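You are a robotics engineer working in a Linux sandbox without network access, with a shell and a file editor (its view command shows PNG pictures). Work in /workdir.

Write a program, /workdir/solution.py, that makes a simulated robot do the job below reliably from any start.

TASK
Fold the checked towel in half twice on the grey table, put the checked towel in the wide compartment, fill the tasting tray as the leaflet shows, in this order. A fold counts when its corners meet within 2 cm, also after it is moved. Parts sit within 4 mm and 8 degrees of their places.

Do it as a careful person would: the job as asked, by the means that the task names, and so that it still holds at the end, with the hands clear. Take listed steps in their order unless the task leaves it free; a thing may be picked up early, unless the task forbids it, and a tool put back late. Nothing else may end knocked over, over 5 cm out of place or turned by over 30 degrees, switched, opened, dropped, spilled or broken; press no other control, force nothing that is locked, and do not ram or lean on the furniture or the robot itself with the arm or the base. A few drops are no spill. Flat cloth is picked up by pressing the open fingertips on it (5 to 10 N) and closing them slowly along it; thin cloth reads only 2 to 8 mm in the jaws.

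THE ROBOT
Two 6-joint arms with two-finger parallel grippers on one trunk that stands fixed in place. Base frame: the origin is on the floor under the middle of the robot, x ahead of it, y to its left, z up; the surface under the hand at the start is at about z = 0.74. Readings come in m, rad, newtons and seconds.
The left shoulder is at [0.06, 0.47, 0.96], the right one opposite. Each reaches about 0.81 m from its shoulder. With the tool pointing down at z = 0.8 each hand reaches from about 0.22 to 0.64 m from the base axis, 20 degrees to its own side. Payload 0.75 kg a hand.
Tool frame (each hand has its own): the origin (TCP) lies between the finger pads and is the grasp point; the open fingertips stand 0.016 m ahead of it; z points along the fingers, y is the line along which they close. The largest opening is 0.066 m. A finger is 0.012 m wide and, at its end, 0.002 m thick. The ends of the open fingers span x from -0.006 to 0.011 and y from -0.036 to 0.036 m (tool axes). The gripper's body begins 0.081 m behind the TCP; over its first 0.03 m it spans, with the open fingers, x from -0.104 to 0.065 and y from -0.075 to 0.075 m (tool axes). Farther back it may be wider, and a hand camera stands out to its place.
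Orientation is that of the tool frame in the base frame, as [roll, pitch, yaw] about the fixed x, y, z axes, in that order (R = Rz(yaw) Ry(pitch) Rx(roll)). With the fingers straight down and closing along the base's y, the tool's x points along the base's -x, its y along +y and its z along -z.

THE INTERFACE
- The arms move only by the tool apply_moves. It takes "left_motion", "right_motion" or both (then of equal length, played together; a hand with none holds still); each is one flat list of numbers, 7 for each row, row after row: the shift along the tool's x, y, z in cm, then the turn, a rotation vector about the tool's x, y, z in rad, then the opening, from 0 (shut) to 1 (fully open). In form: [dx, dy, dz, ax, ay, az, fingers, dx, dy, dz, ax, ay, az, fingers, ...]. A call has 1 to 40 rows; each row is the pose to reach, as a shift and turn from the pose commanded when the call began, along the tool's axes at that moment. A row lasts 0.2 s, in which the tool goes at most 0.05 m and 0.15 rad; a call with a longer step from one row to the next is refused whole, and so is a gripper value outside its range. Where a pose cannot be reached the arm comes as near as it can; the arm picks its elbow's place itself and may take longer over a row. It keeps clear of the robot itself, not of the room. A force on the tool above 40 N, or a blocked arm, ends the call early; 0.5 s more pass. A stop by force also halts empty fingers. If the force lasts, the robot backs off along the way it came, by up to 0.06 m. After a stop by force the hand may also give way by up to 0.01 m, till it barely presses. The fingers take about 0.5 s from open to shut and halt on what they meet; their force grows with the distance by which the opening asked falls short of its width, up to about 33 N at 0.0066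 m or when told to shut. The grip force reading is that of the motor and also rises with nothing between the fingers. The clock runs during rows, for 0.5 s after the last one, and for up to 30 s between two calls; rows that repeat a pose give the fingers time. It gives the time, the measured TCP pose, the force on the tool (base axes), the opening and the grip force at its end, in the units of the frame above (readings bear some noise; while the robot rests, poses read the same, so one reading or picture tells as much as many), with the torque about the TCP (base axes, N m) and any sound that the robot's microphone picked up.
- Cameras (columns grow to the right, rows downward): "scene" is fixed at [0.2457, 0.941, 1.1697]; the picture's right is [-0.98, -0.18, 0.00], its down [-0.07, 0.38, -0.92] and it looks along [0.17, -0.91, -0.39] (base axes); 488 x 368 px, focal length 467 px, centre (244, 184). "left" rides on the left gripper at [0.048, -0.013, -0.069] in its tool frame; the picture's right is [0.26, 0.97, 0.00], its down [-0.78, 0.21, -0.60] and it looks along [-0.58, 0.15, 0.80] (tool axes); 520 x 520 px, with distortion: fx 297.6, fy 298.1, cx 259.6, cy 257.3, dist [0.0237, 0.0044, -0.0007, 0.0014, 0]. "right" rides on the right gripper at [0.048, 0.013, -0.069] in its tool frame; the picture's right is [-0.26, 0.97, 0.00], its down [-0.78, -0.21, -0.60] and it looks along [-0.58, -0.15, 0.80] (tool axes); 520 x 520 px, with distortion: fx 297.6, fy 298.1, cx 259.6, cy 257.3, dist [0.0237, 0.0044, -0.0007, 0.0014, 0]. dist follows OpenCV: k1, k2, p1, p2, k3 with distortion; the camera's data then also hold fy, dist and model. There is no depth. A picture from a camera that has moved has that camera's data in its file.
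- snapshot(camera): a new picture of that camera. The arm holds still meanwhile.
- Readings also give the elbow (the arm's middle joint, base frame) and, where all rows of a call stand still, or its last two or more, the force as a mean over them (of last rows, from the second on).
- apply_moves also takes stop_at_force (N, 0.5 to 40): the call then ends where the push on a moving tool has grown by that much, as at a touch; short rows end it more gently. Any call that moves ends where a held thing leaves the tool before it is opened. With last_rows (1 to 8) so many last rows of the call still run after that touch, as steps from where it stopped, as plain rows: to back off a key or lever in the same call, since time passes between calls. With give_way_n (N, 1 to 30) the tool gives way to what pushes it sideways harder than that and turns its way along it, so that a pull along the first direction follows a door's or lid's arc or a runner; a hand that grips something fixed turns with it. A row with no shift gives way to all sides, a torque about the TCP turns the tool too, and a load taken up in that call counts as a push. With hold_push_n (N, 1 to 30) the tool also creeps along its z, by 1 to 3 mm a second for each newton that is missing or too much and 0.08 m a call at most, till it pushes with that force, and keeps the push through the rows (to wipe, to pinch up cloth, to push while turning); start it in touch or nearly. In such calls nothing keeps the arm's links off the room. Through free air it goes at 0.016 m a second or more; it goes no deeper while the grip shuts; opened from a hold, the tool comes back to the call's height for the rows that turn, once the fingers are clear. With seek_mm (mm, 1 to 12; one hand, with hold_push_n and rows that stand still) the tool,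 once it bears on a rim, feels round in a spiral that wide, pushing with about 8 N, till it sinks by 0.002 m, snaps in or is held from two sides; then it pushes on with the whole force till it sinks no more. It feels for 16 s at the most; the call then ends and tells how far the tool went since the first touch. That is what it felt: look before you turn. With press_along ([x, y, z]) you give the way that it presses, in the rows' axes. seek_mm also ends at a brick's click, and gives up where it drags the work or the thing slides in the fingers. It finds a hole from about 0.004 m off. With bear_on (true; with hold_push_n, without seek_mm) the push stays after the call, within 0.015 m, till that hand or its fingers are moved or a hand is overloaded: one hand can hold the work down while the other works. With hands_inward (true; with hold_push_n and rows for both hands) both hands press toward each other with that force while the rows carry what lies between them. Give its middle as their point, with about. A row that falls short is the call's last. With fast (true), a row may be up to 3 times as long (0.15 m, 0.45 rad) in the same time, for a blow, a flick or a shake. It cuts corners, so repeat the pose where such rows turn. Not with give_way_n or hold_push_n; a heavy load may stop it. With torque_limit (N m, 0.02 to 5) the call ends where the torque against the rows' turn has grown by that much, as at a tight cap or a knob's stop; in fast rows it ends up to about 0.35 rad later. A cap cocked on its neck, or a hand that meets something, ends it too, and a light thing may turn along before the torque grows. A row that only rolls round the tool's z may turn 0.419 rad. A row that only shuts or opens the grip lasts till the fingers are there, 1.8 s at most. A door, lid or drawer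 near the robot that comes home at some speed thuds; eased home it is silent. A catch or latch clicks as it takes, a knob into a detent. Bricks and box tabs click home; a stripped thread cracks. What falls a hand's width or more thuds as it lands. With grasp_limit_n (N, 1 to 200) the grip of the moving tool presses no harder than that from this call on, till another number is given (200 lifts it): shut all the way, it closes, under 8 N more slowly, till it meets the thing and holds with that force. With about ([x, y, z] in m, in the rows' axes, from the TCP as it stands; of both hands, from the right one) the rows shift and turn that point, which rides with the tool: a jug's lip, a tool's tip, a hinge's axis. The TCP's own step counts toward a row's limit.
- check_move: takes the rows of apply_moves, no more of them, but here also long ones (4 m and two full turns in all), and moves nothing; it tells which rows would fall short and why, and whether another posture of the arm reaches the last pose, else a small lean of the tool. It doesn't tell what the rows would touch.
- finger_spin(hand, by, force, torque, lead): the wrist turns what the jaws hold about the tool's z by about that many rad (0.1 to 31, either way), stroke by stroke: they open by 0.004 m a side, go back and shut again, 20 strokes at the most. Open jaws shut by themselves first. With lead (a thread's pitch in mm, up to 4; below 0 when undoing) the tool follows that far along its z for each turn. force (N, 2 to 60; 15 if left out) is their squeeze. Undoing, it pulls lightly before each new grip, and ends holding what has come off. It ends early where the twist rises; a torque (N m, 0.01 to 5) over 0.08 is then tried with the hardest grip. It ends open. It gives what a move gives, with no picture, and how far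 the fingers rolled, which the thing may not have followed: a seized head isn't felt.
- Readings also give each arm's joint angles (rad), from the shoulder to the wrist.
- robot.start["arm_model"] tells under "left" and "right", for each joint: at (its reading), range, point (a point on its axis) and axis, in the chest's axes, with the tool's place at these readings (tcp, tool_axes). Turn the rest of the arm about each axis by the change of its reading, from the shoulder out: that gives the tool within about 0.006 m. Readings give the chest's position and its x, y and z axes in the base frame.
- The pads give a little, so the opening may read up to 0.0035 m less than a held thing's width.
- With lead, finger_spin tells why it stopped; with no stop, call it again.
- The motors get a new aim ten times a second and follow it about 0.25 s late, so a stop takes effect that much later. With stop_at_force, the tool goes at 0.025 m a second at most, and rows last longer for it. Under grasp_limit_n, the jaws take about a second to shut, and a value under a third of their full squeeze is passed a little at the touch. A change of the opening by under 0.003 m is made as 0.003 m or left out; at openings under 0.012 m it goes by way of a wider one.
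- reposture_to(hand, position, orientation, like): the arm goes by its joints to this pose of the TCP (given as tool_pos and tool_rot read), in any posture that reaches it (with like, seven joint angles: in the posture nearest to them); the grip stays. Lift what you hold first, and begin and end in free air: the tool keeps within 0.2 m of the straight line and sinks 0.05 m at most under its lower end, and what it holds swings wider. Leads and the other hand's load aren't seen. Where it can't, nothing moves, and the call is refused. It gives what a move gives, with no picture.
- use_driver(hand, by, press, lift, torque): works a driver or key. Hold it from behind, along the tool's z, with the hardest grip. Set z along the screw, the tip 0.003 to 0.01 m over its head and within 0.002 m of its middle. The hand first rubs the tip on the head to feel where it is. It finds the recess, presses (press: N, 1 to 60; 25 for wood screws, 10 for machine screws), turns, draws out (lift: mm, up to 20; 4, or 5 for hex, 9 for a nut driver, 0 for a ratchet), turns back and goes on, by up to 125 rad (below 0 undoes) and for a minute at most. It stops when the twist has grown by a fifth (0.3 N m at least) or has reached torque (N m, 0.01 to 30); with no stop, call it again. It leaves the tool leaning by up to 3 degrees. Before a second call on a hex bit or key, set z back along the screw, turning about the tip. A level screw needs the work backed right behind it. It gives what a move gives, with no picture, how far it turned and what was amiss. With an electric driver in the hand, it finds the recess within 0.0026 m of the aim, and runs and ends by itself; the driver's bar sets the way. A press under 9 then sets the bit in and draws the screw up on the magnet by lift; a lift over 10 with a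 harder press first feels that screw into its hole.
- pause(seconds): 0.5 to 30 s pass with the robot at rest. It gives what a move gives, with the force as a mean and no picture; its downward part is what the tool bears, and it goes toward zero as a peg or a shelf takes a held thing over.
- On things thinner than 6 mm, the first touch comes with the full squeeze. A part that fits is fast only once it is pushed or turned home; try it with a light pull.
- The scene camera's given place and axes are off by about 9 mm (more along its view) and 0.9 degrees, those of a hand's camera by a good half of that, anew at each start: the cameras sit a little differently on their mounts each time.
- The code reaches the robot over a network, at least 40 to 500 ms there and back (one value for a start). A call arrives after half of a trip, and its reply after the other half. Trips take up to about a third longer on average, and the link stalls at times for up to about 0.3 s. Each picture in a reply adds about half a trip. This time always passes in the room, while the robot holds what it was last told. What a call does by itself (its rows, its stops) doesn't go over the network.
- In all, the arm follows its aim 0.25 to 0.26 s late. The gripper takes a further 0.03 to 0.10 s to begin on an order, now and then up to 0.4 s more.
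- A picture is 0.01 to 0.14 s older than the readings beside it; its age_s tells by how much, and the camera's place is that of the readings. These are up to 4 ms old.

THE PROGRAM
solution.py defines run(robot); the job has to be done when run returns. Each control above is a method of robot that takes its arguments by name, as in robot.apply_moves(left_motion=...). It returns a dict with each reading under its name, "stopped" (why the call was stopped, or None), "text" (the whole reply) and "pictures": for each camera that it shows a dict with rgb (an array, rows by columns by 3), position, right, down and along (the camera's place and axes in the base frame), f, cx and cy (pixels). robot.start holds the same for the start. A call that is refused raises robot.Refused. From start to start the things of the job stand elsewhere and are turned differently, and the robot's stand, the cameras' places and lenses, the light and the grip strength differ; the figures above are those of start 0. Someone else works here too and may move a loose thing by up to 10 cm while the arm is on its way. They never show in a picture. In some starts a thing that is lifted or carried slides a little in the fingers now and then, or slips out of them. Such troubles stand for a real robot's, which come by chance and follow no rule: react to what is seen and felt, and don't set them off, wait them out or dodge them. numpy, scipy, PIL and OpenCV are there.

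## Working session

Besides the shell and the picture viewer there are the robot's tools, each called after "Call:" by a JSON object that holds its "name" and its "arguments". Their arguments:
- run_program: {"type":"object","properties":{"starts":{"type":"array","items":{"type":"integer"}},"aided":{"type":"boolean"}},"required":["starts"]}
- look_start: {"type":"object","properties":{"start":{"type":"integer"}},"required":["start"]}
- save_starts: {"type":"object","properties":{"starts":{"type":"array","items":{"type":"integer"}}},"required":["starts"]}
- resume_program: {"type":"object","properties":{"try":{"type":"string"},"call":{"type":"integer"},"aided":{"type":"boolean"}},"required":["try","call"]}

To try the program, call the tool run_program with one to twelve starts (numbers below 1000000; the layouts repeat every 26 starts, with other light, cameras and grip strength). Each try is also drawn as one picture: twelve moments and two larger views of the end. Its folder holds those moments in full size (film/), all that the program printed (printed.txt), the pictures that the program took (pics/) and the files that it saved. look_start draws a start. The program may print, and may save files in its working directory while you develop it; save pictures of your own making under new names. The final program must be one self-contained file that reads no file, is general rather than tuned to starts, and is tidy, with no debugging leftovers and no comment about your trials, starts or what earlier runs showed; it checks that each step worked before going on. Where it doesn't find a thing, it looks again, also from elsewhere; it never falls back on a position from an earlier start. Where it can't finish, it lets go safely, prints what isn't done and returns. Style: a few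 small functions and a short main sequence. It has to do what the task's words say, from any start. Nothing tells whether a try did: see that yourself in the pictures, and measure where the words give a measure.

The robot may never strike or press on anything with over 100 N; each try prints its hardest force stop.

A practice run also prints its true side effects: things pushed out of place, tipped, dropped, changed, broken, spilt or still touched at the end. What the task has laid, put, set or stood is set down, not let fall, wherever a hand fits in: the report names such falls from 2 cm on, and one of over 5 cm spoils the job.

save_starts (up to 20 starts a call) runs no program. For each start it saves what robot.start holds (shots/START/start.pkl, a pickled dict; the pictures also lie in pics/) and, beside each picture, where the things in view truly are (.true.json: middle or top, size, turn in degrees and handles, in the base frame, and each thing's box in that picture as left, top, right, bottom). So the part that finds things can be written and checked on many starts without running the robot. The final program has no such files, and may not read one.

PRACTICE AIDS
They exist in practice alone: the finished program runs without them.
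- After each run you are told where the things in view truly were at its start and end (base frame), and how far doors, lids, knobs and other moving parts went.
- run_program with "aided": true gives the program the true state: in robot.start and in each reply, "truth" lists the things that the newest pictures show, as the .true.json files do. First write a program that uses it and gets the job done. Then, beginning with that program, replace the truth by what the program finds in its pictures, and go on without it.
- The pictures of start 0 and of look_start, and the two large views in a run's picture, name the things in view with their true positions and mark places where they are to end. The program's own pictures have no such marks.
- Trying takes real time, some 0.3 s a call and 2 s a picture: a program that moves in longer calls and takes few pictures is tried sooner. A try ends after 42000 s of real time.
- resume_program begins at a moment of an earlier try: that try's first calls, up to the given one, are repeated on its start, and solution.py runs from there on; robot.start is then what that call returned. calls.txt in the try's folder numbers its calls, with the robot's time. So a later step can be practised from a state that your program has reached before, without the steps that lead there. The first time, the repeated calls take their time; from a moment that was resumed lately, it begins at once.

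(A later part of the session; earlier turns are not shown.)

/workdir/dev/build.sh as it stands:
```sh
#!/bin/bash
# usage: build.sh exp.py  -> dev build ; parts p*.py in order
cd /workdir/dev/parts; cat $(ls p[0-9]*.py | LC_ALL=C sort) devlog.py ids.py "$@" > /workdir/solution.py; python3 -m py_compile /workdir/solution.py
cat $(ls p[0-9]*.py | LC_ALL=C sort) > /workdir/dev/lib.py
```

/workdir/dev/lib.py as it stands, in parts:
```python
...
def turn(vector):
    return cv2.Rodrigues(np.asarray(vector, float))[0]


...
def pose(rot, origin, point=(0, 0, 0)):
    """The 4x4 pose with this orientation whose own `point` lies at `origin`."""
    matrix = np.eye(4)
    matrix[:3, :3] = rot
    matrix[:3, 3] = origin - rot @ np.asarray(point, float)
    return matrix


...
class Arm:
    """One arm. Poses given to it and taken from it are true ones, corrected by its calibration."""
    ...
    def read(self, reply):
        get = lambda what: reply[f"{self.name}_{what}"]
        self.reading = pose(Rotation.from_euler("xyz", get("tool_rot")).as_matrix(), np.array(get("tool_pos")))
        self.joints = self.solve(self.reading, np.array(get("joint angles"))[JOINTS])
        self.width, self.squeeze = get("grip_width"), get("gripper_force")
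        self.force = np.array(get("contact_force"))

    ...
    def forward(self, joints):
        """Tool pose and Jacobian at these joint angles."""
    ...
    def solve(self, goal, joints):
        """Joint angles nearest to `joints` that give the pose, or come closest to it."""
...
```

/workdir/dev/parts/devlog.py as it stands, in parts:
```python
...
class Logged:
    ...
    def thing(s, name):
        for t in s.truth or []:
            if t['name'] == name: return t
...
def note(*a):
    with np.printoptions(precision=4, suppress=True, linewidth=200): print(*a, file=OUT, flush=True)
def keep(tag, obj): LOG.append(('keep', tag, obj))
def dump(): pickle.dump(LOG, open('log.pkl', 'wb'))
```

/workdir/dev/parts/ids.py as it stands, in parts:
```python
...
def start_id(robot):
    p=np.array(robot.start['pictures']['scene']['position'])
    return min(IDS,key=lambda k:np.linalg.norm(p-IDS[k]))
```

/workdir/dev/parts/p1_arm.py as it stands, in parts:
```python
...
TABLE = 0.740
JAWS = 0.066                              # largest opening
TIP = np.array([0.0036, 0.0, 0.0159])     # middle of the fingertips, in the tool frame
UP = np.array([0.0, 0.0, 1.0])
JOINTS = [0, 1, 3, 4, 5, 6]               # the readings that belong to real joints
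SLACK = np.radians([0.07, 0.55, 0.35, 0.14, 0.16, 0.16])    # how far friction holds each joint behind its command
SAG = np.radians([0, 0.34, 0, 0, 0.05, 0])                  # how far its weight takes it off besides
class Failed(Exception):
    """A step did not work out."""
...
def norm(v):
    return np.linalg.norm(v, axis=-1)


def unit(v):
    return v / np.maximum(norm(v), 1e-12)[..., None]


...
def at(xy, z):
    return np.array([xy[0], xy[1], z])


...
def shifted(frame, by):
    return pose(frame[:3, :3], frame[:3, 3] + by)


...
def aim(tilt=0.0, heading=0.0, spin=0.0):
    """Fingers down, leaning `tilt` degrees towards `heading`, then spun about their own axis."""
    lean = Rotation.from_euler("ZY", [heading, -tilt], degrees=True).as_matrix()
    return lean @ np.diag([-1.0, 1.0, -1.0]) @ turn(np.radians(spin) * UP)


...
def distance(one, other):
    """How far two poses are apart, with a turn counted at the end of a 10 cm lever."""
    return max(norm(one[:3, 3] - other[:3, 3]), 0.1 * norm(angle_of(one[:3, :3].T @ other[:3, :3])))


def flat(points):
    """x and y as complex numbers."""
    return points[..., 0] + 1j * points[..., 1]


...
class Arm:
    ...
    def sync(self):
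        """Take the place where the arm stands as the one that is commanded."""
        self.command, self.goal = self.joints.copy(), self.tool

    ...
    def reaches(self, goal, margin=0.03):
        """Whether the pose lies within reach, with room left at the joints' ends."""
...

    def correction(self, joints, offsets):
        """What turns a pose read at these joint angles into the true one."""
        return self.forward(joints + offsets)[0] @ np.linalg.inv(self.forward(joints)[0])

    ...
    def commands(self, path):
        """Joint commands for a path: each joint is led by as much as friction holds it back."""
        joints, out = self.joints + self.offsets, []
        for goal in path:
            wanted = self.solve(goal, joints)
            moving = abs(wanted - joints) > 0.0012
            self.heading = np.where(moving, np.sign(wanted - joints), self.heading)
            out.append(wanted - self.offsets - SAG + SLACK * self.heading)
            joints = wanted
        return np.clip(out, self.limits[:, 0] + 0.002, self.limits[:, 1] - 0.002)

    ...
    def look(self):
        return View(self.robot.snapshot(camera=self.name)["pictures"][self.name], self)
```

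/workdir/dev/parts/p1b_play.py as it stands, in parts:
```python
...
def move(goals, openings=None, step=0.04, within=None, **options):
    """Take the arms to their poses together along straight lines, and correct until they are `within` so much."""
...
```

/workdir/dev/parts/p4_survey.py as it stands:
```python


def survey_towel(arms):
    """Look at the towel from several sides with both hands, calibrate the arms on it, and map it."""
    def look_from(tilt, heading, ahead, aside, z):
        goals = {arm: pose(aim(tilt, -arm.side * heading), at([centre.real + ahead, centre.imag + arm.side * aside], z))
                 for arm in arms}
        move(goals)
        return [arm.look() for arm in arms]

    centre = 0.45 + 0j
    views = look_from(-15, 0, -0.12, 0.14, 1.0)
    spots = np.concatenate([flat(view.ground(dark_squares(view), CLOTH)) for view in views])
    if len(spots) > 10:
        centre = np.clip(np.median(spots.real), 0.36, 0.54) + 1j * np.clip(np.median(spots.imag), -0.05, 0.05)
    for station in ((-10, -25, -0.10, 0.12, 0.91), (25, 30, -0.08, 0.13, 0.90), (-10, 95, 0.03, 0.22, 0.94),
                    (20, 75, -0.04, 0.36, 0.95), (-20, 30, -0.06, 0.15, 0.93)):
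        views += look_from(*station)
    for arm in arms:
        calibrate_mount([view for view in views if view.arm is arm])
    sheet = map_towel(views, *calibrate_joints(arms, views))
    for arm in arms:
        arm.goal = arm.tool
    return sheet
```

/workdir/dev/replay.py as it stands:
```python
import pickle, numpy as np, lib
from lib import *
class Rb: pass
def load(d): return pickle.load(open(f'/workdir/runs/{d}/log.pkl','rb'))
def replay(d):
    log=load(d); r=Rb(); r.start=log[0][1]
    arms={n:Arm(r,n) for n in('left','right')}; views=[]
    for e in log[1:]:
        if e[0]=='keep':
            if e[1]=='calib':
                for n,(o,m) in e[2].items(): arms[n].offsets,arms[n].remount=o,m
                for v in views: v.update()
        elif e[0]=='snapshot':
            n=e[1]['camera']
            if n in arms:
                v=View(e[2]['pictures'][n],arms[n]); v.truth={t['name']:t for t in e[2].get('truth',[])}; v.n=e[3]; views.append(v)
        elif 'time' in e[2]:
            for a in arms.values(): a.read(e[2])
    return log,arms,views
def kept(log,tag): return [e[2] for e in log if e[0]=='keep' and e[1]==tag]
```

View /workdir/dev/m.png

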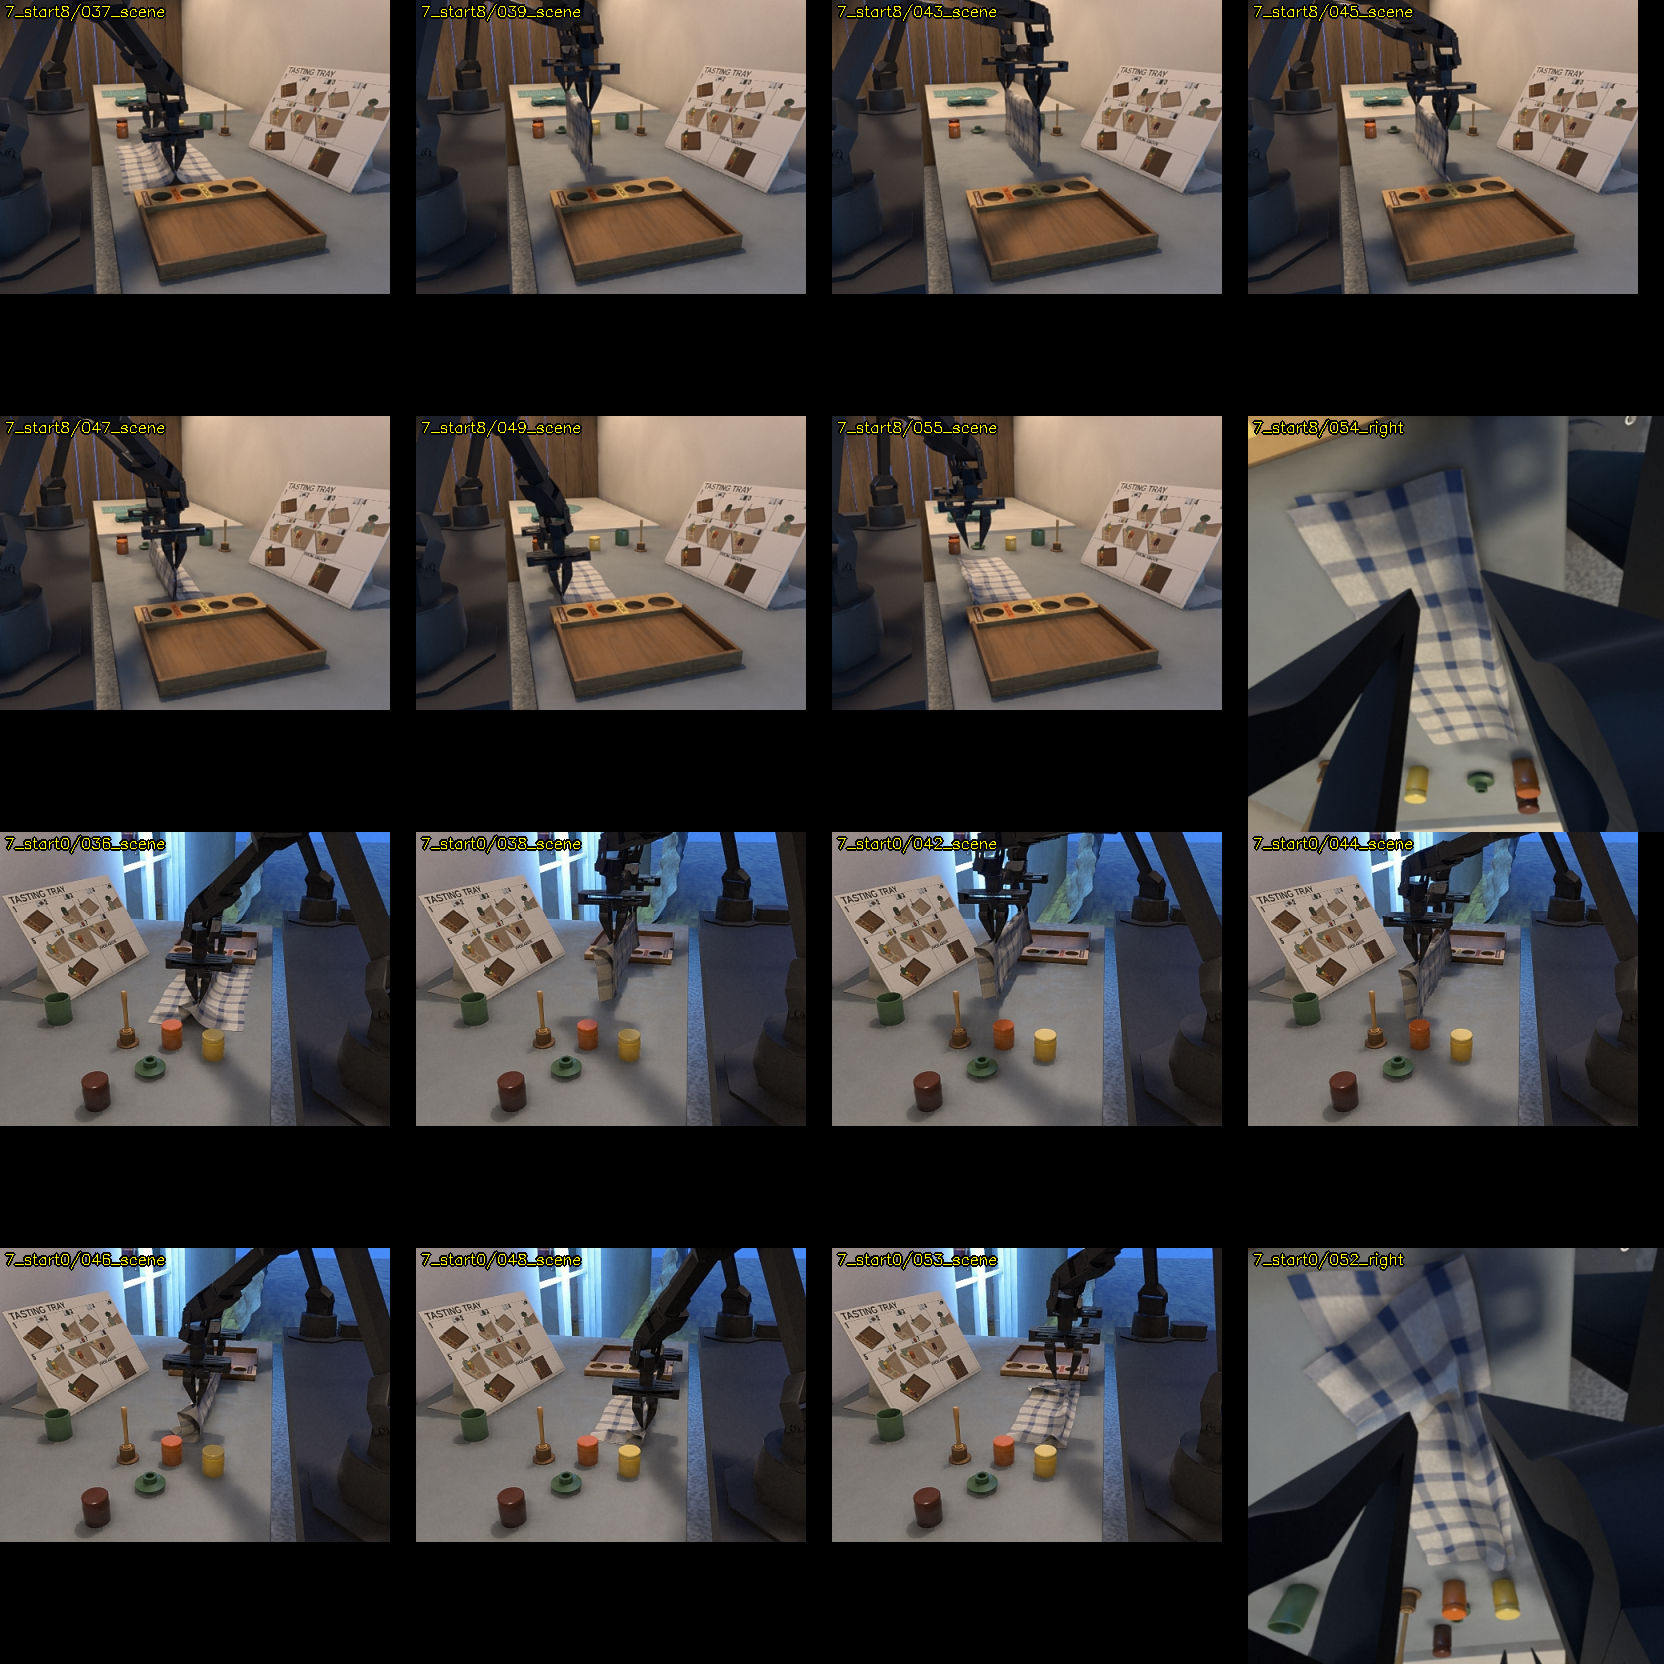

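```bash
cd /workdir/dev
cat > fr2.py <<'EOF'
from replay import *
import sys
np.set_printoptions(precision=2,suppress=True,linewidth=200,sign=' ')
# true command tracking from rows: compare change of command with change of measured joints
for d in sys.argv[1:]:
    log=load(d); r=Rb(); r.start=log[0][1]; arms={n:Arm(r,n) for n in('left','right')}
    on=False
    for e in log[1:]:
        if e[0]=='keep': on=True; continue
        if e[0]!='apply_moves': continue
        for n,a in arms.items():
            q0=a.joints.copy(); f0=a.reading; a.read(e[2])
            rows=e[1].get(n+'_motion')
            if rows and on and len(rows)==14:
                row=np.array(rows[-7:]); tgt=a.forward(q0)[0]@pose(turn(row[3:6]),row[:3]/100)
                print(d,n[0],'dcmd',np.degrees(a.solve(tgt,q0)-q0),'dq',np.degrees(a.joints-q0))
        if 'hold_push_n' in e[1]: break
EOF
python3 fr2.py 007_start0 007_start2 007_start4 | sort -s -k1,2
```

```text
007_start0 l dcmd [ 0.04  0.28 -0.85  0.52  0.61 -0.12] dq [ 0.02  0.31 -0.43  0.21  0.7  -0.01]
007_start0 l dcmd [ 0.02 -0.03  0.98  0.03 -0.73 -0.11] dq [ 0.01 -0.01  0.16  0.   -0.56  0.02]
007_start0 l dcmd [ 0.01 -0.02  0.12  0.03  0.47 -0.13] dq [-0.02  0.02  0.32  0.07 -0.03 -0.39]
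007_start0 l dcmd [ 0.03 -0.04 -0.9  -0.04  0.17  0.58] dq [-0.    0.01  0.02  0.17  0.28  0.18]
007_start2 l dcmd [ 0.02  0.16  0.2   0.35 -0.14  0.63] dq [ 0.    0.19  0.2   0.16 -0.12  0.6 ]
007_start2 r dcmd [ 0.27 -1.19 -0.88 -0.65  0.51  0.68] dq [ 0.09  0.02 -0.37 -0.68  0.12  0.56]
007_start2 r dcmd [ 0.04 -0.12  0.89  0.59  0.07 -0.52] dq [-0.01 -0.02  0.26  0.44  0.18 -0.54]
007_start2 r dcmd [ 0.05 -0.1  -0.77 -0.41 -0.44  0.66] dq [ 0.02 -0.07 -0.55 -0.24  0.04  0.72]
007_start2 r dcmd [ 0.03 -0.04  1.19  0.4  -0.16 -0.7 ] dq [ 0.06  0.03  0.71  0.44 -0.24 -0.84]
007_start4 l dcmd [ 0.1   0.13  0.54 -0.73 -0.1   1.06] dq [-0.    0.04  0.71 -0.5  -0.35  0.94]
007_start4 l dcmd [ 0.1   0.09 -0.88  0.05  0.57 -0.52] dq [ 0.23  0.12 -0.05 -0.17  0.2   0.03]
007_start4 l dcmd [-0.26 -0.04 -0.12  0.5   0.04 -0.24] dq [ 0.08  0.   -0.16 -0.13  0.18  0.14]
007_start4 r dcmd [ 0.19 -0.07 -0.04  0.37  0.45  0.58] dq [ 0.27  0.02 -0.06  0.09  0.53  0.52]
007_start4 r dcmd [-0.22 -1.19  0.04  0.02 -0.72 -0.58] dq [-0.01 -0.01  0.06  0.14 -0.49 -0.48]
007_start4 r dcmd [-0.07 -0.08 -0.04 -0.41  0.42  0.54] dq [-0.06 -0.04  0.04 -0.14  0.28  0.06]
007_start4 r dcmd [-0.01 -0.04 -0.77  0.01 -0.5   0.16] dq [ 0.   -0.04 -0.47 -0.22 -0.44  0.51]
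```

```bash
cd /workdir/dev; cat > fr2.py <<'EOF'
from replay import *
import sys
np.set_printoptions(precision=2,suppress=True,linewidth=200,sign=' ')
D={}
for d in sys.argv[1:]:
    log=load(d); r=Rb(); r.start=log[0][1]; arms={n:Arm(r,n) for n in('left','right')}
    C={n:a.reading for n,a in arms.items()}; Q={n:a.joints for n,a in arms.items()}
    for e in log[1:]:
        if e[0]!='apply_moves': continue
        if 'hold_push_n' in e[1]: break
        for n,a in arms.items():
            q0=a.joints.copy(); a.read(e[2])
            rows=e[1].get(n+'_motion')
            if rows:
                row=np.array(rows[-7:]); C[n]=C[n]@pose(turn(row[3:6]),row[:3]/100)
                qc=a.solve(C[n],a.joints)
                D.setdefault((d,n),[]).append((len(rows)//7,np.degrees(qc-Q[n]),np.degrees(a.joints-qc),np.degrees(a.joints-q0))); Q[n]=qc
for k in list(D)[:2]:
    print(k)
    for n,dc,e,dq in D[k]: print('%2d'%n,'dcmd',np.clip(dc,-9,9),'e',e)
# slack per run: regress e on sign(dq) for big and small moves
for k,v in D.items():
    out=[]
    for j in range(6):
        x=[(np.sign(dq[j]),e[j]) for n,dc,e,dq in v[:-1] if abs(dq[j])>.15]; x=np.array(x)
        A=np.c_[np.ones(len(x)),-x[:,0]]; b=np.linalg.lstsq(A,x[:,1],rcond=None)[0]; out.append('%5.2f/%.2f'%(b[1],np.std(x[:,1]-A@b)))
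    print(k[0][4:],k[1][0],*out)
EOF
python3 fr2.py 007_start{0,2,4,1,3,5,7,8}
```

```text
('007_start0', 'left')
 4 dcmd [ 5.66  9.   -8.06  9.    2.06  5.99] e [ 0.14 -0.43  0.59 -0.33 -0.33  0.22]
 5 dcmd [ 9.   -6.11  9.    0.   -9.    9.  ] e [-0.08  1.17 -0.73 -0.05  0.59 -0.23]
11 dcmd [ 8.68 -9.    9.   -9.   -9.   -9.  ] e [-0.03  0.88 -0.16 -0.86  0.01  0.66]
12 dcmd [-9.  9. -9.  9.  9. -9.] e [-0.02 -0.32  0.33  0.05 -0.1   0.42]
 7 dcmd [-9. -9.  9.  9. -9. -9.] e [ 0.09  0.41 -0.09  0.44 -0.27 -0.23]
10 dcmd [ 9.  9. -9. -9.  9.  9.] e [ 0.03 -0.4   0.57 -0.57 -0.32 -0.1 ]
11 dcmd [-5.85 -2.3   4.88 -9.   -9.   -9.  ] e [ 0.1   1.26 -0.6  -0.08  0.3   0.26]
 5 dcmd [ 0.05  9.    7.21 -0.81 -9.    0.03] e [ 0.07 -0.15 -0.45 -0.03  0.04  0.36]
 2 dcmd [ 0.04  0.28 -0.85  0.52  0.61 -0.11] e [ 0.05 -0.12 -0.03 -0.34  0.13  0.47]
 2 dcmd [ 0.02 -0.02  0.98  0.03 -0.73 -0.12] e [ 0.04 -0.1  -0.84 -0.37  0.31  0.61]
 2 dcmd [ 0.01 -0.02  0.12  0.03  0.47 -0.13] e [ 0.02 -0.07 -0.64 -0.33 -0.18  0.34]
 2 dcmd [ 0.03 -0.04 -0.9  -0.04  0.17  0.59] e [-0.01 -0.02  0.28 -0.12 -0.08 -0.07]
 5 dcmd [ 0.03  1.46 -0.2  -0.49 -1.95  0.09] e [-0.03 -0.35 -0.04  0.09  0.49  0.05]
('007_start0', 'right')
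 4 dcmd [-5.47  9.   -5.64  9.    5.75 -5.31] e [-0.11 -0.41  0.48  0.09 -0.26 -0.07]
 5 dcmd [ 9.   -7.08  9.   -0.51 -9.    9.  ] e [-0.17  0.99 -0.32  0.09 -0.06 -0.12]
11 dcmd [ 8.34 -9.    9.   -9.   -9.   -9.  ] e [-0.17  0.63 -0.44  0.15  0.27 -0.03]
12 dcmd [-9.  9. -9.  9.  9. -9.] e [ 0.13 -0.42  0.56  0.55 -0.58 -0.08]
 7 dcmd [-9. -9.  9.  9. -9. -9.] e [ 0.14  0.96 -0.36  0.7  -0.   -0.6 ]
10 dcmd [ 9.  9. -9. -9.  9.  9.] e [-0.09 -0.53  0.62 -0.26 -0.2  -0.31]
11 dcmd [-1.76  2.88 -3.07 -3.96 -9.   -9.  ] e [ 0.23 -0.44  0.27  0.05  0.13  0.33]
 5 dcmd [-0.24  9.    8.05 -0.58 -9.   -0.28] e [ 0.36 -0.28 -0.69  0.23  0.4   0.08]
 5 dcmd [-0.07  1.32  0.22  0.43 -1.7   0.54] e [ 0.39 -0.52 -0.63 -0.19  0.54  0.14]
start0 l  0.02/0.07  0.61/0.24  0.43/0.26 -0.16/0.30  0.15/0.23  0.17/0.24
start0 r  0.12/0.10  0.64/0.12  0.47/0.14 -0.20/0.21  0.25/0.17  0.08/0.25
start2 l  0.07/0.09  0.57/0.27  0.49/0.14 -0.13/0.24  0.34/0.13  0.23/0.21
start2 r  0.18/0.08  0.58/0.10  0.31/0.22 -0.11/0.23  0.22/0.22  0.07/0.23
start4 l  0.08/0.12  0.35/0.20  0.33/0.21  0.01/0.24  0.16/0.16  0.15/0.27
start4 r -0.04/0.07  0.37/0.36  0.30/0.18 -0.04/0.26  0.06/0.21  0.15/0.17
start1 l  0.17/0.14  0.52/0.30  0.41/0.22 -0.11/0.21  0.33/0.19  0.37/0.33
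start1 r -0.02/0.08  0.41/0.16  0.22/0.38 -0.10/0.23  0.28/0.31  0.14/0.23
start3 l  0.03/0.12  0.73/0.34  0.34/0.35 -0.12/0.26  0.12/0.35  0.16/0.23
start3 r  0.01/0.13  0.37/0.38  0.18/0.38 -0.08/0.24  0.10/0.22  0.25/0.37
start5 l  0.20/0.44  0.10/2.43  0.92/4.59 -0.05/0.48  0.36/1.46  0.77/2.01
start5 r -0.01/0.21  0.74/0.33  0.38/0.60 -0.02/0.30  0.36/0.35  0.27/0.34
start7 l  0.08/0.15  0.37/0.38  0.29/0.27 -0.02/0.18  0.24/0.18  0.18/0.16
start7 r  0.07/0.09  0.73/0.24  0.40/0.23 -0.07/0.17  0.11/0.29  0.07/0.23
start8 l  0.05/0.19  0.50/0.30  0.40/0.09 -0.08/0.29  0.26/0.20  0.27/0.25
start8 r  0.17/0.16  0.55/0.18  0.31/0.24 -0.01/0.28  0.19/0.27  0.04/0.27
```

```bash
cd /workdir/dev
python3 - <<'EOF'
p='/workdir/dev/parts/p1_arm.py'; s=open(p).read()
s=s.replace("[0.07, 0.55, 0.35, 0.14, 0.16, 0.16]","[0.05, 0.48, 0.3, 0.0, 0.12, 0.05]")
s=s.replace('''    def correction(self''','''    def nearest(self, goal):
        """The pose, drawn in towards the shoulder as far as it takes to reach it."""
        inward = unit(at(self.points[1] - goal[:3, 3], 0))
        for by in np.arange(0, 0.3, 0.01):
            if self.reaches(shifted(goal, by * inward)):
                return shifted(goal, by * inward)
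        raise Failed(f"the {self.name} arm cannot reach a pose")

    def correction(self''')
s=s.replace('''            wanted = self.solve(goal, joints)
''','''            wanted = self.solve(goal, joints)
            if distance(self.forward(wanted)[0], goal) > 0.002:
                raise Failed(f"the {self.name} arm cannot reach a pose")
''')
open(p,'w').write(s)
p='/workdir/dev/parts/p4_survey.py'; s=open(p).read()
s=s.replace('''        goals = {arm: pose(aim(tilt, -arm.side * heading), at([centre.real + ahead, centre.imag + arm.side * aside], z))
                 for arm in arms}
        move(goals)
''','''        spot = lambda arm: at([centre.real + ahead, centre.imag + arm.side * aside], z)
        move({arm: arm.nearest(pose(aim(tilt, -arm.side * heading), spot(arm))) for arm in arms})
''')
open(p,'w').write(s)
p='/workdir/dev/parts/p1b_play.py'; s=open(p).read()
s+='''

def stand(openings, **options):
    """Rows that keep the arms where they are commanded; `openings` lists each arm's opening for each row."""
    rows = {f"{arm.name}_motion": [v for opening in grips for v in (0, 0, 0, 0, 0, 0, float(np.clip(opening, 0, 1)))]
            for arm, grips in openings.items()}
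    reply = next(iter(openings)).robot.apply_moves(**rows, **options)
    for arm, grips in openings.items():
        arm.read(reply)
        arm.opening = float(grips[-1])
        if reply["stopped"]:
            arm.sync()
    return reply
'''
open(p,'w').write(s)
EOF
cat > parts/exp5.py <<'EOF'
def xyz(c, z): return np.array([c.real, c.imag, z])
def tw(robot, tag):
    t = robot.thing('checked towel'); c = np.array(t['own_corners'])
    note(tag, robot.last['time'], 'top', t['top_z'], 'open', t['lies_open'], (c*1000).astype(int).tolist(), 'gaps', [int(1000*norm(c[i]-c[j])) for i, j in ((0,1),(2,3),(0,3),(1,2),(0,2),(1,3))])
def shot(robot, tag): robot.snapshot(camera='scene'); tw(robot, tag)
def pinch(robot, goals, opening, force, plain):
    move({a: shifted(g, .010*UP) for a, g in goals.items()}, {a: opening for a in goals}, within=.002)
    move(goals, step=.004, free=False)
    stand({a: [opening]*6 for a in goals}, hold_push_n=force)
    note(' press', [a.tip for a in goals], [a.force for a in goals])
    for k in range(3):
        n = max(3, int(14*max(a.width for a in goals)/JAWS))
        r = stand({a: np.r_[np.linspace(a.width/JAWS, 0, n+1)[1:], 0, 0, 0] for a in goals}, **({} if plain else dict(hold_push_n=force)))
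        note(' close', r['stopped'], [a.width for a in goals], [a.tip for a in goals], [a.force for a in goals])
        if not r['stopped']: break
        stand({a: [a.width/JAWS]*6 for a in goals}, hold_push_n=force)
def carry(goals, mid, ways, step=.012):
    """ways: (xy complex of the middle, height, yaw)"""
    for xy, z, yaw in ways:
        frame = pose(turn(np.radians(yaw)*UP), xyz(xy, TABLE+z), xyz(mid, TABLE))
        r = move({a: frame@g for a, g in goals.items()}, step=step)
        if r['stopped']: note('  stopped', r['stopped'])
def letgo(arms, opening=.35):
    stand({a: np.linspace(0, opening, 4)[1:] for a in arms})
    move({a: shifted(a.goal, .05*UP) for a in arms}, step=.015)
def run(robot):
    sid = start_id(robot); robot = Logged(robot)
    arms = L, R = Arm(robot, 'left'), Arm(robot, 'right')
    mode, opening, force, trans = {0:('A',1,7,1), 1:('A',.7,7,2), 2:('A',1,10,1), 3:('B',1,7,1), 4:('B',.7,7,2), 5:('B',.8,10,1), 6:('B',.8,7,2), 7:('B',.7,10,1)}[sid]
    plain = sid % 2
    note(sid, mode, opening, force, trans, 'plain', plain)
    try:
        sheet = survey_towel(arms); keep('calib', {a.name: (a.offsets, a.remount) for a in arms})
        tray = robot.thing('tasting tray')['centre']; x0 = max(tray[0]-.19+.015, .29)
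        spots = {a: sheet(.15+.2j+a.side*.172j) for a in arms}; mid = (spots[L]+spots[R])/2
        yaw = np.degrees(np.angle((spots[L]-spots[R])/1j))
        goals = {a: pose(aim(0, yaw-90*a.side), xyz(spots[a], TABLE+.001), TIP) for a in arms}
        move({a: a.nearest(shifted(g, .14*UP)) for a, g in goals.items()})
        pinch(robot, goals, .8, 7, plain)
        y = mid.imag*1j
        carry(goals, mid, [(mid, .05, 0), (x0+.175+y, .165, -yaw), (x0+.155+y, .135, -yaw), (x0+.09+y, .07, -yaw), (x0+.012+y, .010, -yaw)])
        letgo(arms); move({a: shifted(a.goal, np.array([.03,0,.12])) for a in arms}); L.look(); R.look(); shot(robot, 'fold1')
        c = flat(np.array(robot.thing('checked towel')['own_corners']))
        mid = x0+.075+y; note('mid', mid, 'true far edge', c.mean())
        if mode == 'A':
            goals = {R: pose(aim(0, 0), xyz(mid, TABLE+.003), TIP)}
            move({L: pose(aim(0,-30), np.array([.3,.35,1.0])), R: shifted(goals[R], .1*UP)})
        else:
            goals = {L: pose(aim(0, 0), xyz(mid+.045, TABLE+.003), TIP), R: pose(aim(38, 0), xyz(mid-.045, TABLE+.003), TIP)}
            move({L: L.nearest(shifted(goals[L], np.array([0,.12,.12]))), R: shifted(goals[R], np.array([0,-.12,.12]))})
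            move({a: shifted(g, .04*UP) for a, g in goals.items()})
        pinch(robot, goals, opening, force, plain)
        carry(goals, mid, [(mid, .05, 0)]); shot(robot, 'lift')
        carry(goals, mid, [(mid-.035, .225, 0)]); shot(robot, 'hang'); note('  forces', [a.force for a in goals], [a.width for a in goals])
        x1 = x0-.0
        carry(goals, mid, [(mid-.02, .225, 45), (mid, .225, 90), (x1+.20+.05j, .21, 90)] if 0 else [(mid-.02, .225, 45), (x1+.0+.02j, .22, 90)], step=.02); shot(robot, 'turned')
        carry(goals, mid, [(x1+.015+.02j, .185, 90), (x1+.10+.02j, .095, 90), (x1+.205+.02j, .012, 90)]); shot(robot, 'laid')
        letgo(list(goals)); move({a: a.nearest(shifted(a.goal, np.array([-.08,a.side*.08,.12]))) for a in goals}); R.look(); shot(robot, 'fold2')
        move({L: pose(aim(0,-30), np.array([.3,.35,1.0]))})
        mid = x1+(.18 if trans == 1 else .105)+.02j
        goals = {R: pose(aim(25, 90), xyz(mid, TABLE+.006), TIP)}
        move({R: shifted(goals[R], .05*UP)})
        pinch(robot, goals, 1.0, force, plain)
        home = tray[0]+1j*(tray[1]-.041)
        if trans == 1:
            carry(goals, mid, [(mid-.08, .15, 0), (mid-.12, .23, 0)]); shot(robot, 'hang')
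            carry(goals, mid, [(home-.11, .23, 0)], step=.025)
            carry(goals, mid, [(home-.10, .185, 0), (home-.01, .095, 0), (home+.085, .024, 0)])
        else:
            carry(goals, mid, [(mid, .13, 0)]); shot(robot, 'hang')
            carry(goals, mid, [(home, .13, 0)], step=.025)
            carry(goals, mid, [(home, .02, 0)])
        letgo([R], .5); move({R: shifted(R.goal, np.array([-.03,-.05,.13]))}); R.look(); shot(robot, 'end')
    except Failed as e:
        import traceback; note(traceback.format_exc()[-700:])
    finally:
        dump()
EOF
./build.sh exp5.py
```

```text
(no output)
```

Call:
{"name": "run_program", "arguments": {"starts": [0,1,2,3,4,5,6,7], "aided": true}}

```text
start 0: the program ran to its end; ended at 86 s after 48 calls; force stops 0; side effects: market towel is still touched; picture: runs/008_start0/film.png
truly, at the start (base frame, m): checked towel middle [0.386, 0.019, 0.741], its own corners [[0.231, -0.188, 0.741], [0.532, -0.186, 0.741], [0.535, 0.216, 0.741], [0.233, 0.214, 0.742]], 100% lying open; grey table top [0.585, -0.05, 0.74], turned -90.0 degrees; wide compartment top [0.41, -0.396, 0.748], turned -90.0 degrees; honey pot middle [0.7, 0.238, 0.77], turned 88.0 degrees; honey dipper middle [0.509, 0.302, 0.803], turned -83.0 degrees; pot lid middle [0.434, 0.385, 0.753], turned 16.0 degrees; pale honey jar middle [0.325, 0.314, 0.765], turned 99.0 degrees; amber honey jar middle [0.415, 0.292, 0.765], turned 18.0 degrees; dark honey jar middle [0.494, 0.485, 0.765], turned 90.0 degrees; tasting tray middle [0.41, -0.355, 0.755], turned -90.0 degrees; dipper stand middle [0.509, 0.302, 0.755], turned -83.0 degrees
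truly, at the end (base frame, m): checked towel middle [0.318, 0.013, 0.895], its own corners [[0.341, 0.016, 0.768], [0.357, 0.01, 0.784], [0.379, 0.045, 0.804], [0.324, 0.033, 0.781]], 10% lying open; grey table top [0.585, -0.05, 0.74], turned -90.0 degrees; wide compartment top [0.41, -0.396, 0.748], turned -90.0 degrees; honey pot middle [0.7, 0.238, 0.77], turned 88.0 degrees; honey dipper middle [0.509, 0.302, 0.803], turned -83.0 degrees; pot lid middle [0.434, 0.385, 0.753], turned 16.0 degrees; pale honey jar middle [0.325, 0.314, 0.765], turned 99.0 degrees; amber honey jar middle [0.415, 0.292, 0.765], turned 18.0 degrees; dark honey jar middle [0.494, 0.485, 0.765], turned 90.0 degrees; dipper stand middle [0.509, 0.302, 0.755], turned -83.0 degrees; tasting tray middle [0.41, -0.355, 0.755], turned -90.0 degrees

start 1: the program ran to its end; ended at 93 s after 47 calls; force stops 0; side effects: market towel is still touched; picture: runs/008_start1/film.png
truly, at the start (base frame, m): checked towel middle [0.48, 0.02, 0.741], its own corners [[0.328, -0.19, 0.741], [0.629, -0.183, 0.741], [0.625, 0.22, 0.741], [0.324, 0.213, 0.742]], 100% lying open; grey table top [0.585, -0.05, 0.74], turned -90.0 degrees; wide compartment top [0.41, -0.396, 0.748], turned -90.0 degrees; honey pot middle [0.614, 0.449, 0.77], turned -18.0 degrees; honey dipper middle [0.644, 0.265, 0.803], turned -70.0 degrees; pot lid middle [0.452, 0.298, 0.753], turned -119.0 degrees; pale honey jar middle [0.333, 0.37, 0.765], turned 72.0 degrees; amber honey jar middle [0.756, 0.31, 0.765], turned 130.0 degrees; dark honey jar middle [0.284, 0.282, 0.765], turned 132.0 degrees; tasting tray middle [0.41, -0.355, 0.755], turned -90.0 degrees; folded teal t-shirt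 middle [0.44, 1.047, 0.771], turned -89.0 degrees
truly, at the end (base frame, m): checked towel middle [0.33, 0.022, 0.852], its own corners [[0.331, -0.07, 0.741], [0.405, 0.012, 0.789], [0.378, 0.034, 0.785], [0.337, 0.068, 0.741]], 11% lying open; grey table top [0.585, -0.05, 0.74], turned -90.0 degrees; wide compartment top [0.41, -0.396, 0.748], turned -90.0 degrees; honey pot middle [0.614, 0.449, 0.77], turned -18.0 degrees; honey dipper middle [0.644, 0.265, 0.803], turned -70.0 degrees; pot lid middle [0.452, 0.298, 0.753], turned -119.0 degrees; amber honey jar middle [0.756, 0.31, 0.765], turned 130.0 degrees; dark honey jar middle [0.284, 0.282, 0.765], turned 132.0 degrees; dipper stand middle [0.644, 0.265, 0.755], turned -70.0 degrees; tasting tray middle [0.41, -0.355, 0.755], turned -90.0 degrees

start 2: the program ran to its end; ended at 82 s after 44 calls; force stops 0; side effects: market towel is still touched; picture: runs/008_start2/film.png
truly, at the start (base frame, m): checked towel middle [0.42, 0.031, 0.741], its own corners [[0.262, -0.174, 0.741], [0.563, -0.177, 0.741], [0.572, 0.226, 0.741], [0.27, 0.229, 0.742]], 100% lying open; grey table top [0.585, -0.05, 0.74], turned -90.0 degrees; wide compartment top [0.41, -0.396, 0.748], turned -90.0 degrees; honey pot middle [0.365, 0.304, 0.77], turned -171.0 degrees; honey dipper middle [0.666, 0.231, 0.803], turned -117.0 degrees; pot lid middle [0.309, 0.447, 0.753], turned 61.0 degrees; pale honey jar middle [0.483, 0.307, 0.765], turned 149.0 degrees; amber honey jar middle [0.667, 0.34, 0.765], turned 56.0 degrees; dark honey jar middle [0.457, 0.492, 0.765], turned 52.0 degrees; tasting tray middle [0.41, -0.355, 0.755], turned -90.0 degrees; folded teal t-shirt middle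 [0.44, 1.047, 0.771], turned -89.0 degrees; folded teal t-shirt middle [0.432, 1.05, 0.75], turned -91.0 degrees
truly, at the end (base frame, m): checked towel middle [0.36, 0.029, 0.751], its own corners [[0.426, -0.145, 0.741], [0.438, -0.135, 0.743], [0.42, 0.197, 0.743], [0.413, 0.195, 0.741]], 43% lying open; grey table top [0.585, -0.05, 0.74], turned -90.0 degrees; wide compartment top [0.41, -0.396, 0.748], turned -90.0 degrees; honey pot middle [0.365, 0.304, 0.77], turned -171.0 degrees; honey dipper middle [0.666, 0.231, 0.803], turned -117.0 degrees; pot lid middle [0.309, 0.447, 0.753], turned 61.0 degrees; pale honey jar middle [0.483, 0.307, 0.765], turned 149.0 degrees; amber honey jar middle [0.667, 0.34, 0.765], turned 56.0 degrees; dark honey jar middle [0.457, 0.492, 0.765], turned 52.0 degrees; dipper stand middle [0.666, 0.231, 0.755], turned -117.0 degrees; tasting tray middle [0.41, -0.355, 0.755], turned -90.0 degrees

start 3: the program ran to its end; ended at 182 s after 81 calls; force stops 0; side effects: none; picture: runs/008_start3/film.png
truly, at the start (base frame, m): checked towel middle [0.488, 0.018, 0.741], its own corners [[0.335, -0.191, 0.741], [0.637, -0.185, 0.741], [0.634, 0.217, 0.741], [0.333, 0.212, 0.742]], 100% lying open; grey table top [0.635, -0.05, 0.74], turned -90.0 degrees; wide compartment top [0.46, -0.396, 0.748], turned -90.0 degrees; honey pot middle [0.486, 0.451, 0.77], turned 77.0 degrees; honey dipper middle [0.536, 0.269, 0.803], turned -107.0 degrees; pot lid middle [0.63, 0.417, 0.753], turned 37.0 degrees; pale honey jar middle [0.763, 0.255, 0.765], turned -23.0 degrees; amber honey jar middle [0.444, 0.35, 0.765], turned -157.0 degrees; dark honey jar middle [0.79, 0.327, 0.765], turned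 4.0 degrees; dipper stand middle [0.536, 0.269, 0.755], turned -107.0 degrees; tasting tray middle [0.46, -0.355, 0.755], turned -90.0 degrees
truly, at the end (base frame, m): checked towel middle [0.468, -0.389, 0.756], its own corners [[0.341, -0.284, 0.763], [0.356, -0.299, 0.753], [0.468, -0.308, 0.75], [0.42, -0.371, 0.761]], 32% lying open; grey table top [0.635, -0.05, 0.74], turned -90.0 degrees; wide compartment top [0.46, -0.396, 0.748], turned -90.0 degrees; honey pot middle [0.486, 0.451, 0.77], turned 77.0 degrees; honey dipper middle [0.536, 0.269, 0.803], turned -107.0 degrees; pot lid middle [0.63, 0.417, 0.753], turned 37.0 degrees; pale honey jar middle [0.763, 0.255, 0.765], turned -23.0 degrees; amber honey jar middle [0.444, 0.35, 0.765], turned -157.0 degrees; dark honey jar middle [0.79, 0.327, 0.765], turned 4.0 degrees; tasting tray middle [0.46, -0.355, 0.755], turned -90.0 degrees; dipper stand middle [0.536, 0.269, 0.755], turned -107.0 degrees

start 4: the program ran to its end; ended at 163 s after 76 calls; force stops 0; side effects: none; picture: runs/008_start4/film.png
truly, at the start (base frame, m): checked towel middle [0.462, 0.022, 0.741], its own corners [[0.3, -0.18, 0.741], [0.601, -0.188, 0.741], [0.617, 0.215, 0.741], [0.316, 0.223, 0.742]], 100% lying open; grey table top [0.585, -0.05, 0.74], turned -90.0 degrees; wide compartment top [0.41, -0.396, 0.748], turned -90.0 degrees; honey pot middle [0.474, 0.424, 0.77], turned -62.0 degrees; honey dipper middle [0.674, 0.144, 0.803], turned -103.0 degrees; pot lid middle [0.487, 0.31, 0.753], turned 34.0 degrees; pale honey jar middle [0.394, 0.392, 0.765], turned -95.0 degrees; amber honey jar middle [0.397, 0.304, 0.765], turned -113.0 degrees; dark honey jar middle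 [0.296, 0.408, 0.765], turned -2.0 degrees; dipper stand middle [0.674, 0.144, 0.755], turned -103.0 degrees; tasting tray middle [0.41, -0.355, 0.755], turned -90.0 degrees
truly, at the end (base frame, m): checked towel middle [0.397, -0.292, 0.764], its own corners [[0.338, -0.114, 0.741], [0.302, -0.146, 0.741], [0.35, -0.342, 0.752], [0.37, -0.346, 0.756]], 33% lying open; grey table top [0.585, -0.05, 0.74], turned -90.0 degrees; wide compartment top [0.41, -0.396, 0.748], turned -90.0 degrees; honey pot middle [0.474, 0.424, 0.77], turned -62.0 degrees; honey dipper middle [0.674, 0.144, 0.803], turned -103.0 degrees; pot lid middle [0.487, 0.31, 0.753], turned 34.0 degrees; pale honey jar middle [0.394, 0.392, 0.765], turned -95.0 degrees; amber honey jar middle [0.397, 0.304, 0.765], turned -113.0 degrees; dark honey jar middle [0.296, 0.408, 0.765], turned -2.0 degrees; tasting tray middle [0.41, -0.355, 0.755], turned -90.0 degrees; tray leaflet middle [0.728, -0.188, 0.873], turned -89.0 degrees

start 5: the program ran to its end; ended at 86 s after 49 calls; force stops 0; side effects: market towel is still touched; picture: runs/008_start5/film.png
truly, at the start (base frame, m): checked towel middle [0.514, -0.023, 0.741], its own corners [[0.365, -0.235, 0.741], [0.666, -0.224, 0.741], [0.657, 0.178, 0.741], [0.356, 0.168, 0.742]], 100% lying open; grey table top [0.635, -0.1, 0.74], turned -90.0 degrees; wide compartment top [0.46, -0.446, 0.748], turned -90.0 degrees; honey pot middle [0.649, 0.358, 0.77], turned 107.0 degrees; honey dipper middle [0.721, 0.198, 0.803], turned -127.0 degrees; pot lid middle [0.458, 0.286, 0.753], turned 85.0 degrees; pale honey jar middle [0.402, 0.378, 0.765], turned -133.0 degrees; amber honey jar middle [0.536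, 0.369, 0.765], turned -144.0 degrees; dark honey jar middle [0.325, 0.239, 0.765], turned 150.0 degrees; tasting tray middle [0.46, -0.405, 0.755], turned -90.0 degrees
truly, at the end (base frame, m): checked towel middle [0.347, -0.015, 0.747], its own corners [[0.399, -0.216, 0.741], [0.406, -0.204, 0.743], [0.419, 0.17, 0.743], [0.411, 0.169, 0.741]], 48% lying open; grey table top [0.635, -0.1, 0.74], turned -90.0 degrees; wide compartment top [0.46, -0.446, 0.748], turned -90.0 degrees; honey pot middle [0.649, 0.358, 0.77], turned 107.0 degrees; honey dipper middle [0.721, 0.198, 0.803], turned -127.0 degrees; pale honey jar middle [0.402, 0.378, 0.765], turned -133.0 degrees; amber honey jar middle [0.536, 0.369, 0.765], turned -144.0 degrees; dark honey jar middle [0.325, 0.239, 0.765], turned 150.0 degrees; tasting tray middle [0.46, -0.405, 0.755], turned -90.0 degrees; dipper stand middle [0.721, 0.198, 0.755], turned -127.0 degrees

start 6: the program ran to its end; ended at 85 s after 50 calls; force stops 0; side effects: market towel is still touched; picture: runs/008_start6/film.png
truly, at the start (base frame, m): checked towel middle [0.556, 0.013, 0.741], its own corners [[0.4, -0.194, 0.741], [0.701, -0.193, 0.741], [0.706, 0.209, 0.741], [0.404, 0.209, 0.742]], 100% lying open; grey table top [0.685, -0.05, 0.74], turned -90.0 degrees; wide compartment top [0.51, -0.396, 0.748], turned -90.0 degrees; honey pot middle [0.712, 0.362, 0.77], turned -171.0 degrees; honey dipper middle [0.719, 0.259, 0.803], turned -101.0 degrees; pot lid middle [0.537, 0.307, 0.753], turned -68.0 degrees; pale honey jar middle [0.455, 0.451, 0.765], turned -21.0 degrees; amber honey jar middle [0.452, 0.299, 0.765], turned -83.0 degrees; dark honey jar middle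 [0.384, 0.385, 0.765], turned -101.0 degrees; tasting tray middle [0.51, -0.355, 0.755], turned -90.0 degrees
truly, at the end (base frame, m): checked towel middle [0.468, -0.044, 0.75], its own corners [[0.459, -0.206, 0.741], [0.468, -0.186, 0.741], [0.664, 0.037, 0.741], [0.415, 0.13, 0.742]], 55% lying open; grey table top [0.685, -0.05, 0.74], turned -90.0 degrees; wide compartment top [0.51, -0.396, 0.748], turned -90.0 degrees; honey pot middle [0.712, 0.362, 0.77], turned -171.0 degrees; honey dipper middle [0.719, 0.259, 0.803], turned -101.0 degrees; pot lid middle [0.537, 0.307, 0.753], turned -68.0 degrees; pale honey jar middle [0.455, 0.451, 0.765], turned -21.0 degrees; amber honey jar middle [0.452, 0.299, 0.765], turned -83.0 degrees; tasting tray middle [0.51, -0.355, 0.755], turned -90.0 degrees; dipper stand middle [0.719, 0.259, 0.755], turned -101.0 degrees; tray leaflet middle [0.866, -0.03, 0.873], turned -73.0 degrees

start 7: the program ran to its end; ended at 170 s after 79 calls; force stops 0; side effects: none; picture: runs/008_start7/film.png
truly, at the start (base frame, m): checked towel middle [0.385, 0.02, 0.741], its own corners [[0.222, -0.181, 0.741], [0.523, -0.191, 0.741], [0.541, 0.211, 0.741], [0.24, 0.221, 0.742]], 100% lying open; grey table top [0.585, -0.05, 0.74], turned -90.0 degrees; wide compartment top [0.41, -0.396, 0.748], turned -90.0 degrees; honey pot middle [0.682, 0.295, 0.77], turned -131.0 degrees; honey dipper middle [0.577, 0.281, 0.803], turned -73.0 degrees; pot lid middle [0.525, 0.463, 0.753], turned 140.0 degrees; pale honey jar middle [0.265, 0.456, 0.765], turned -29.0 degrees; amber honey jar middle [0.281, 0.349, 0.765], turned -156.0 degrees; dark honey jar middle [0.52, 0.371, 0.765], turned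 172.0 degrees; tasting tray middle [0.41, -0.355, 0.755], turned -90.0 degrees; tray leaflet middle [0.746, -0.07, 0.873], turned -106.0 degrees; folded teal t-shirt middle [0.44, 1.047, 0.771], turned -89.0 degrees; folded teal t-shirt middle [0.432, 1.05, 0.75], turned -91.0 degrees
truly, at the end (base frame, m): checked towel middle [0.442, -0.421, 0.761], its own corners [[0.344, -0.359, 0.754], [0.355, -0.4, 0.749], [0.389, -0.356, 0.749], [0.354, -0.372, 0.754]], 24% lying open; grey table top [0.585, -0.05, 0.74], turned -90.0 degrees; wide compartment top [0.41, -0.396, 0.748], turned -90.0 degrees; honey pot middle [0.682, 0.295, 0.77], turned -131.0 degrees; honey dipper middle [0.577, 0.281, 0.803], turned -73.0 degrees; pot lid middle [0.525, 0.463, 0.753], turned 140.0 degrees; pale honey jar middle [0.265, 0.456, 0.765], turned -29.0 degrees; amber honey jar middle [0.281, 0.349, 0.765], turned -156.0 degrees; dark honey jar middle [0.52, 0.371, 0.765], turned 172.0 degrees; tasting tray middle [0.41, -0.355, 0.755], turned -90.0 degrees; dipper stand middle [0.577, 0.281, 0.755], turned -73.0 degrees
```

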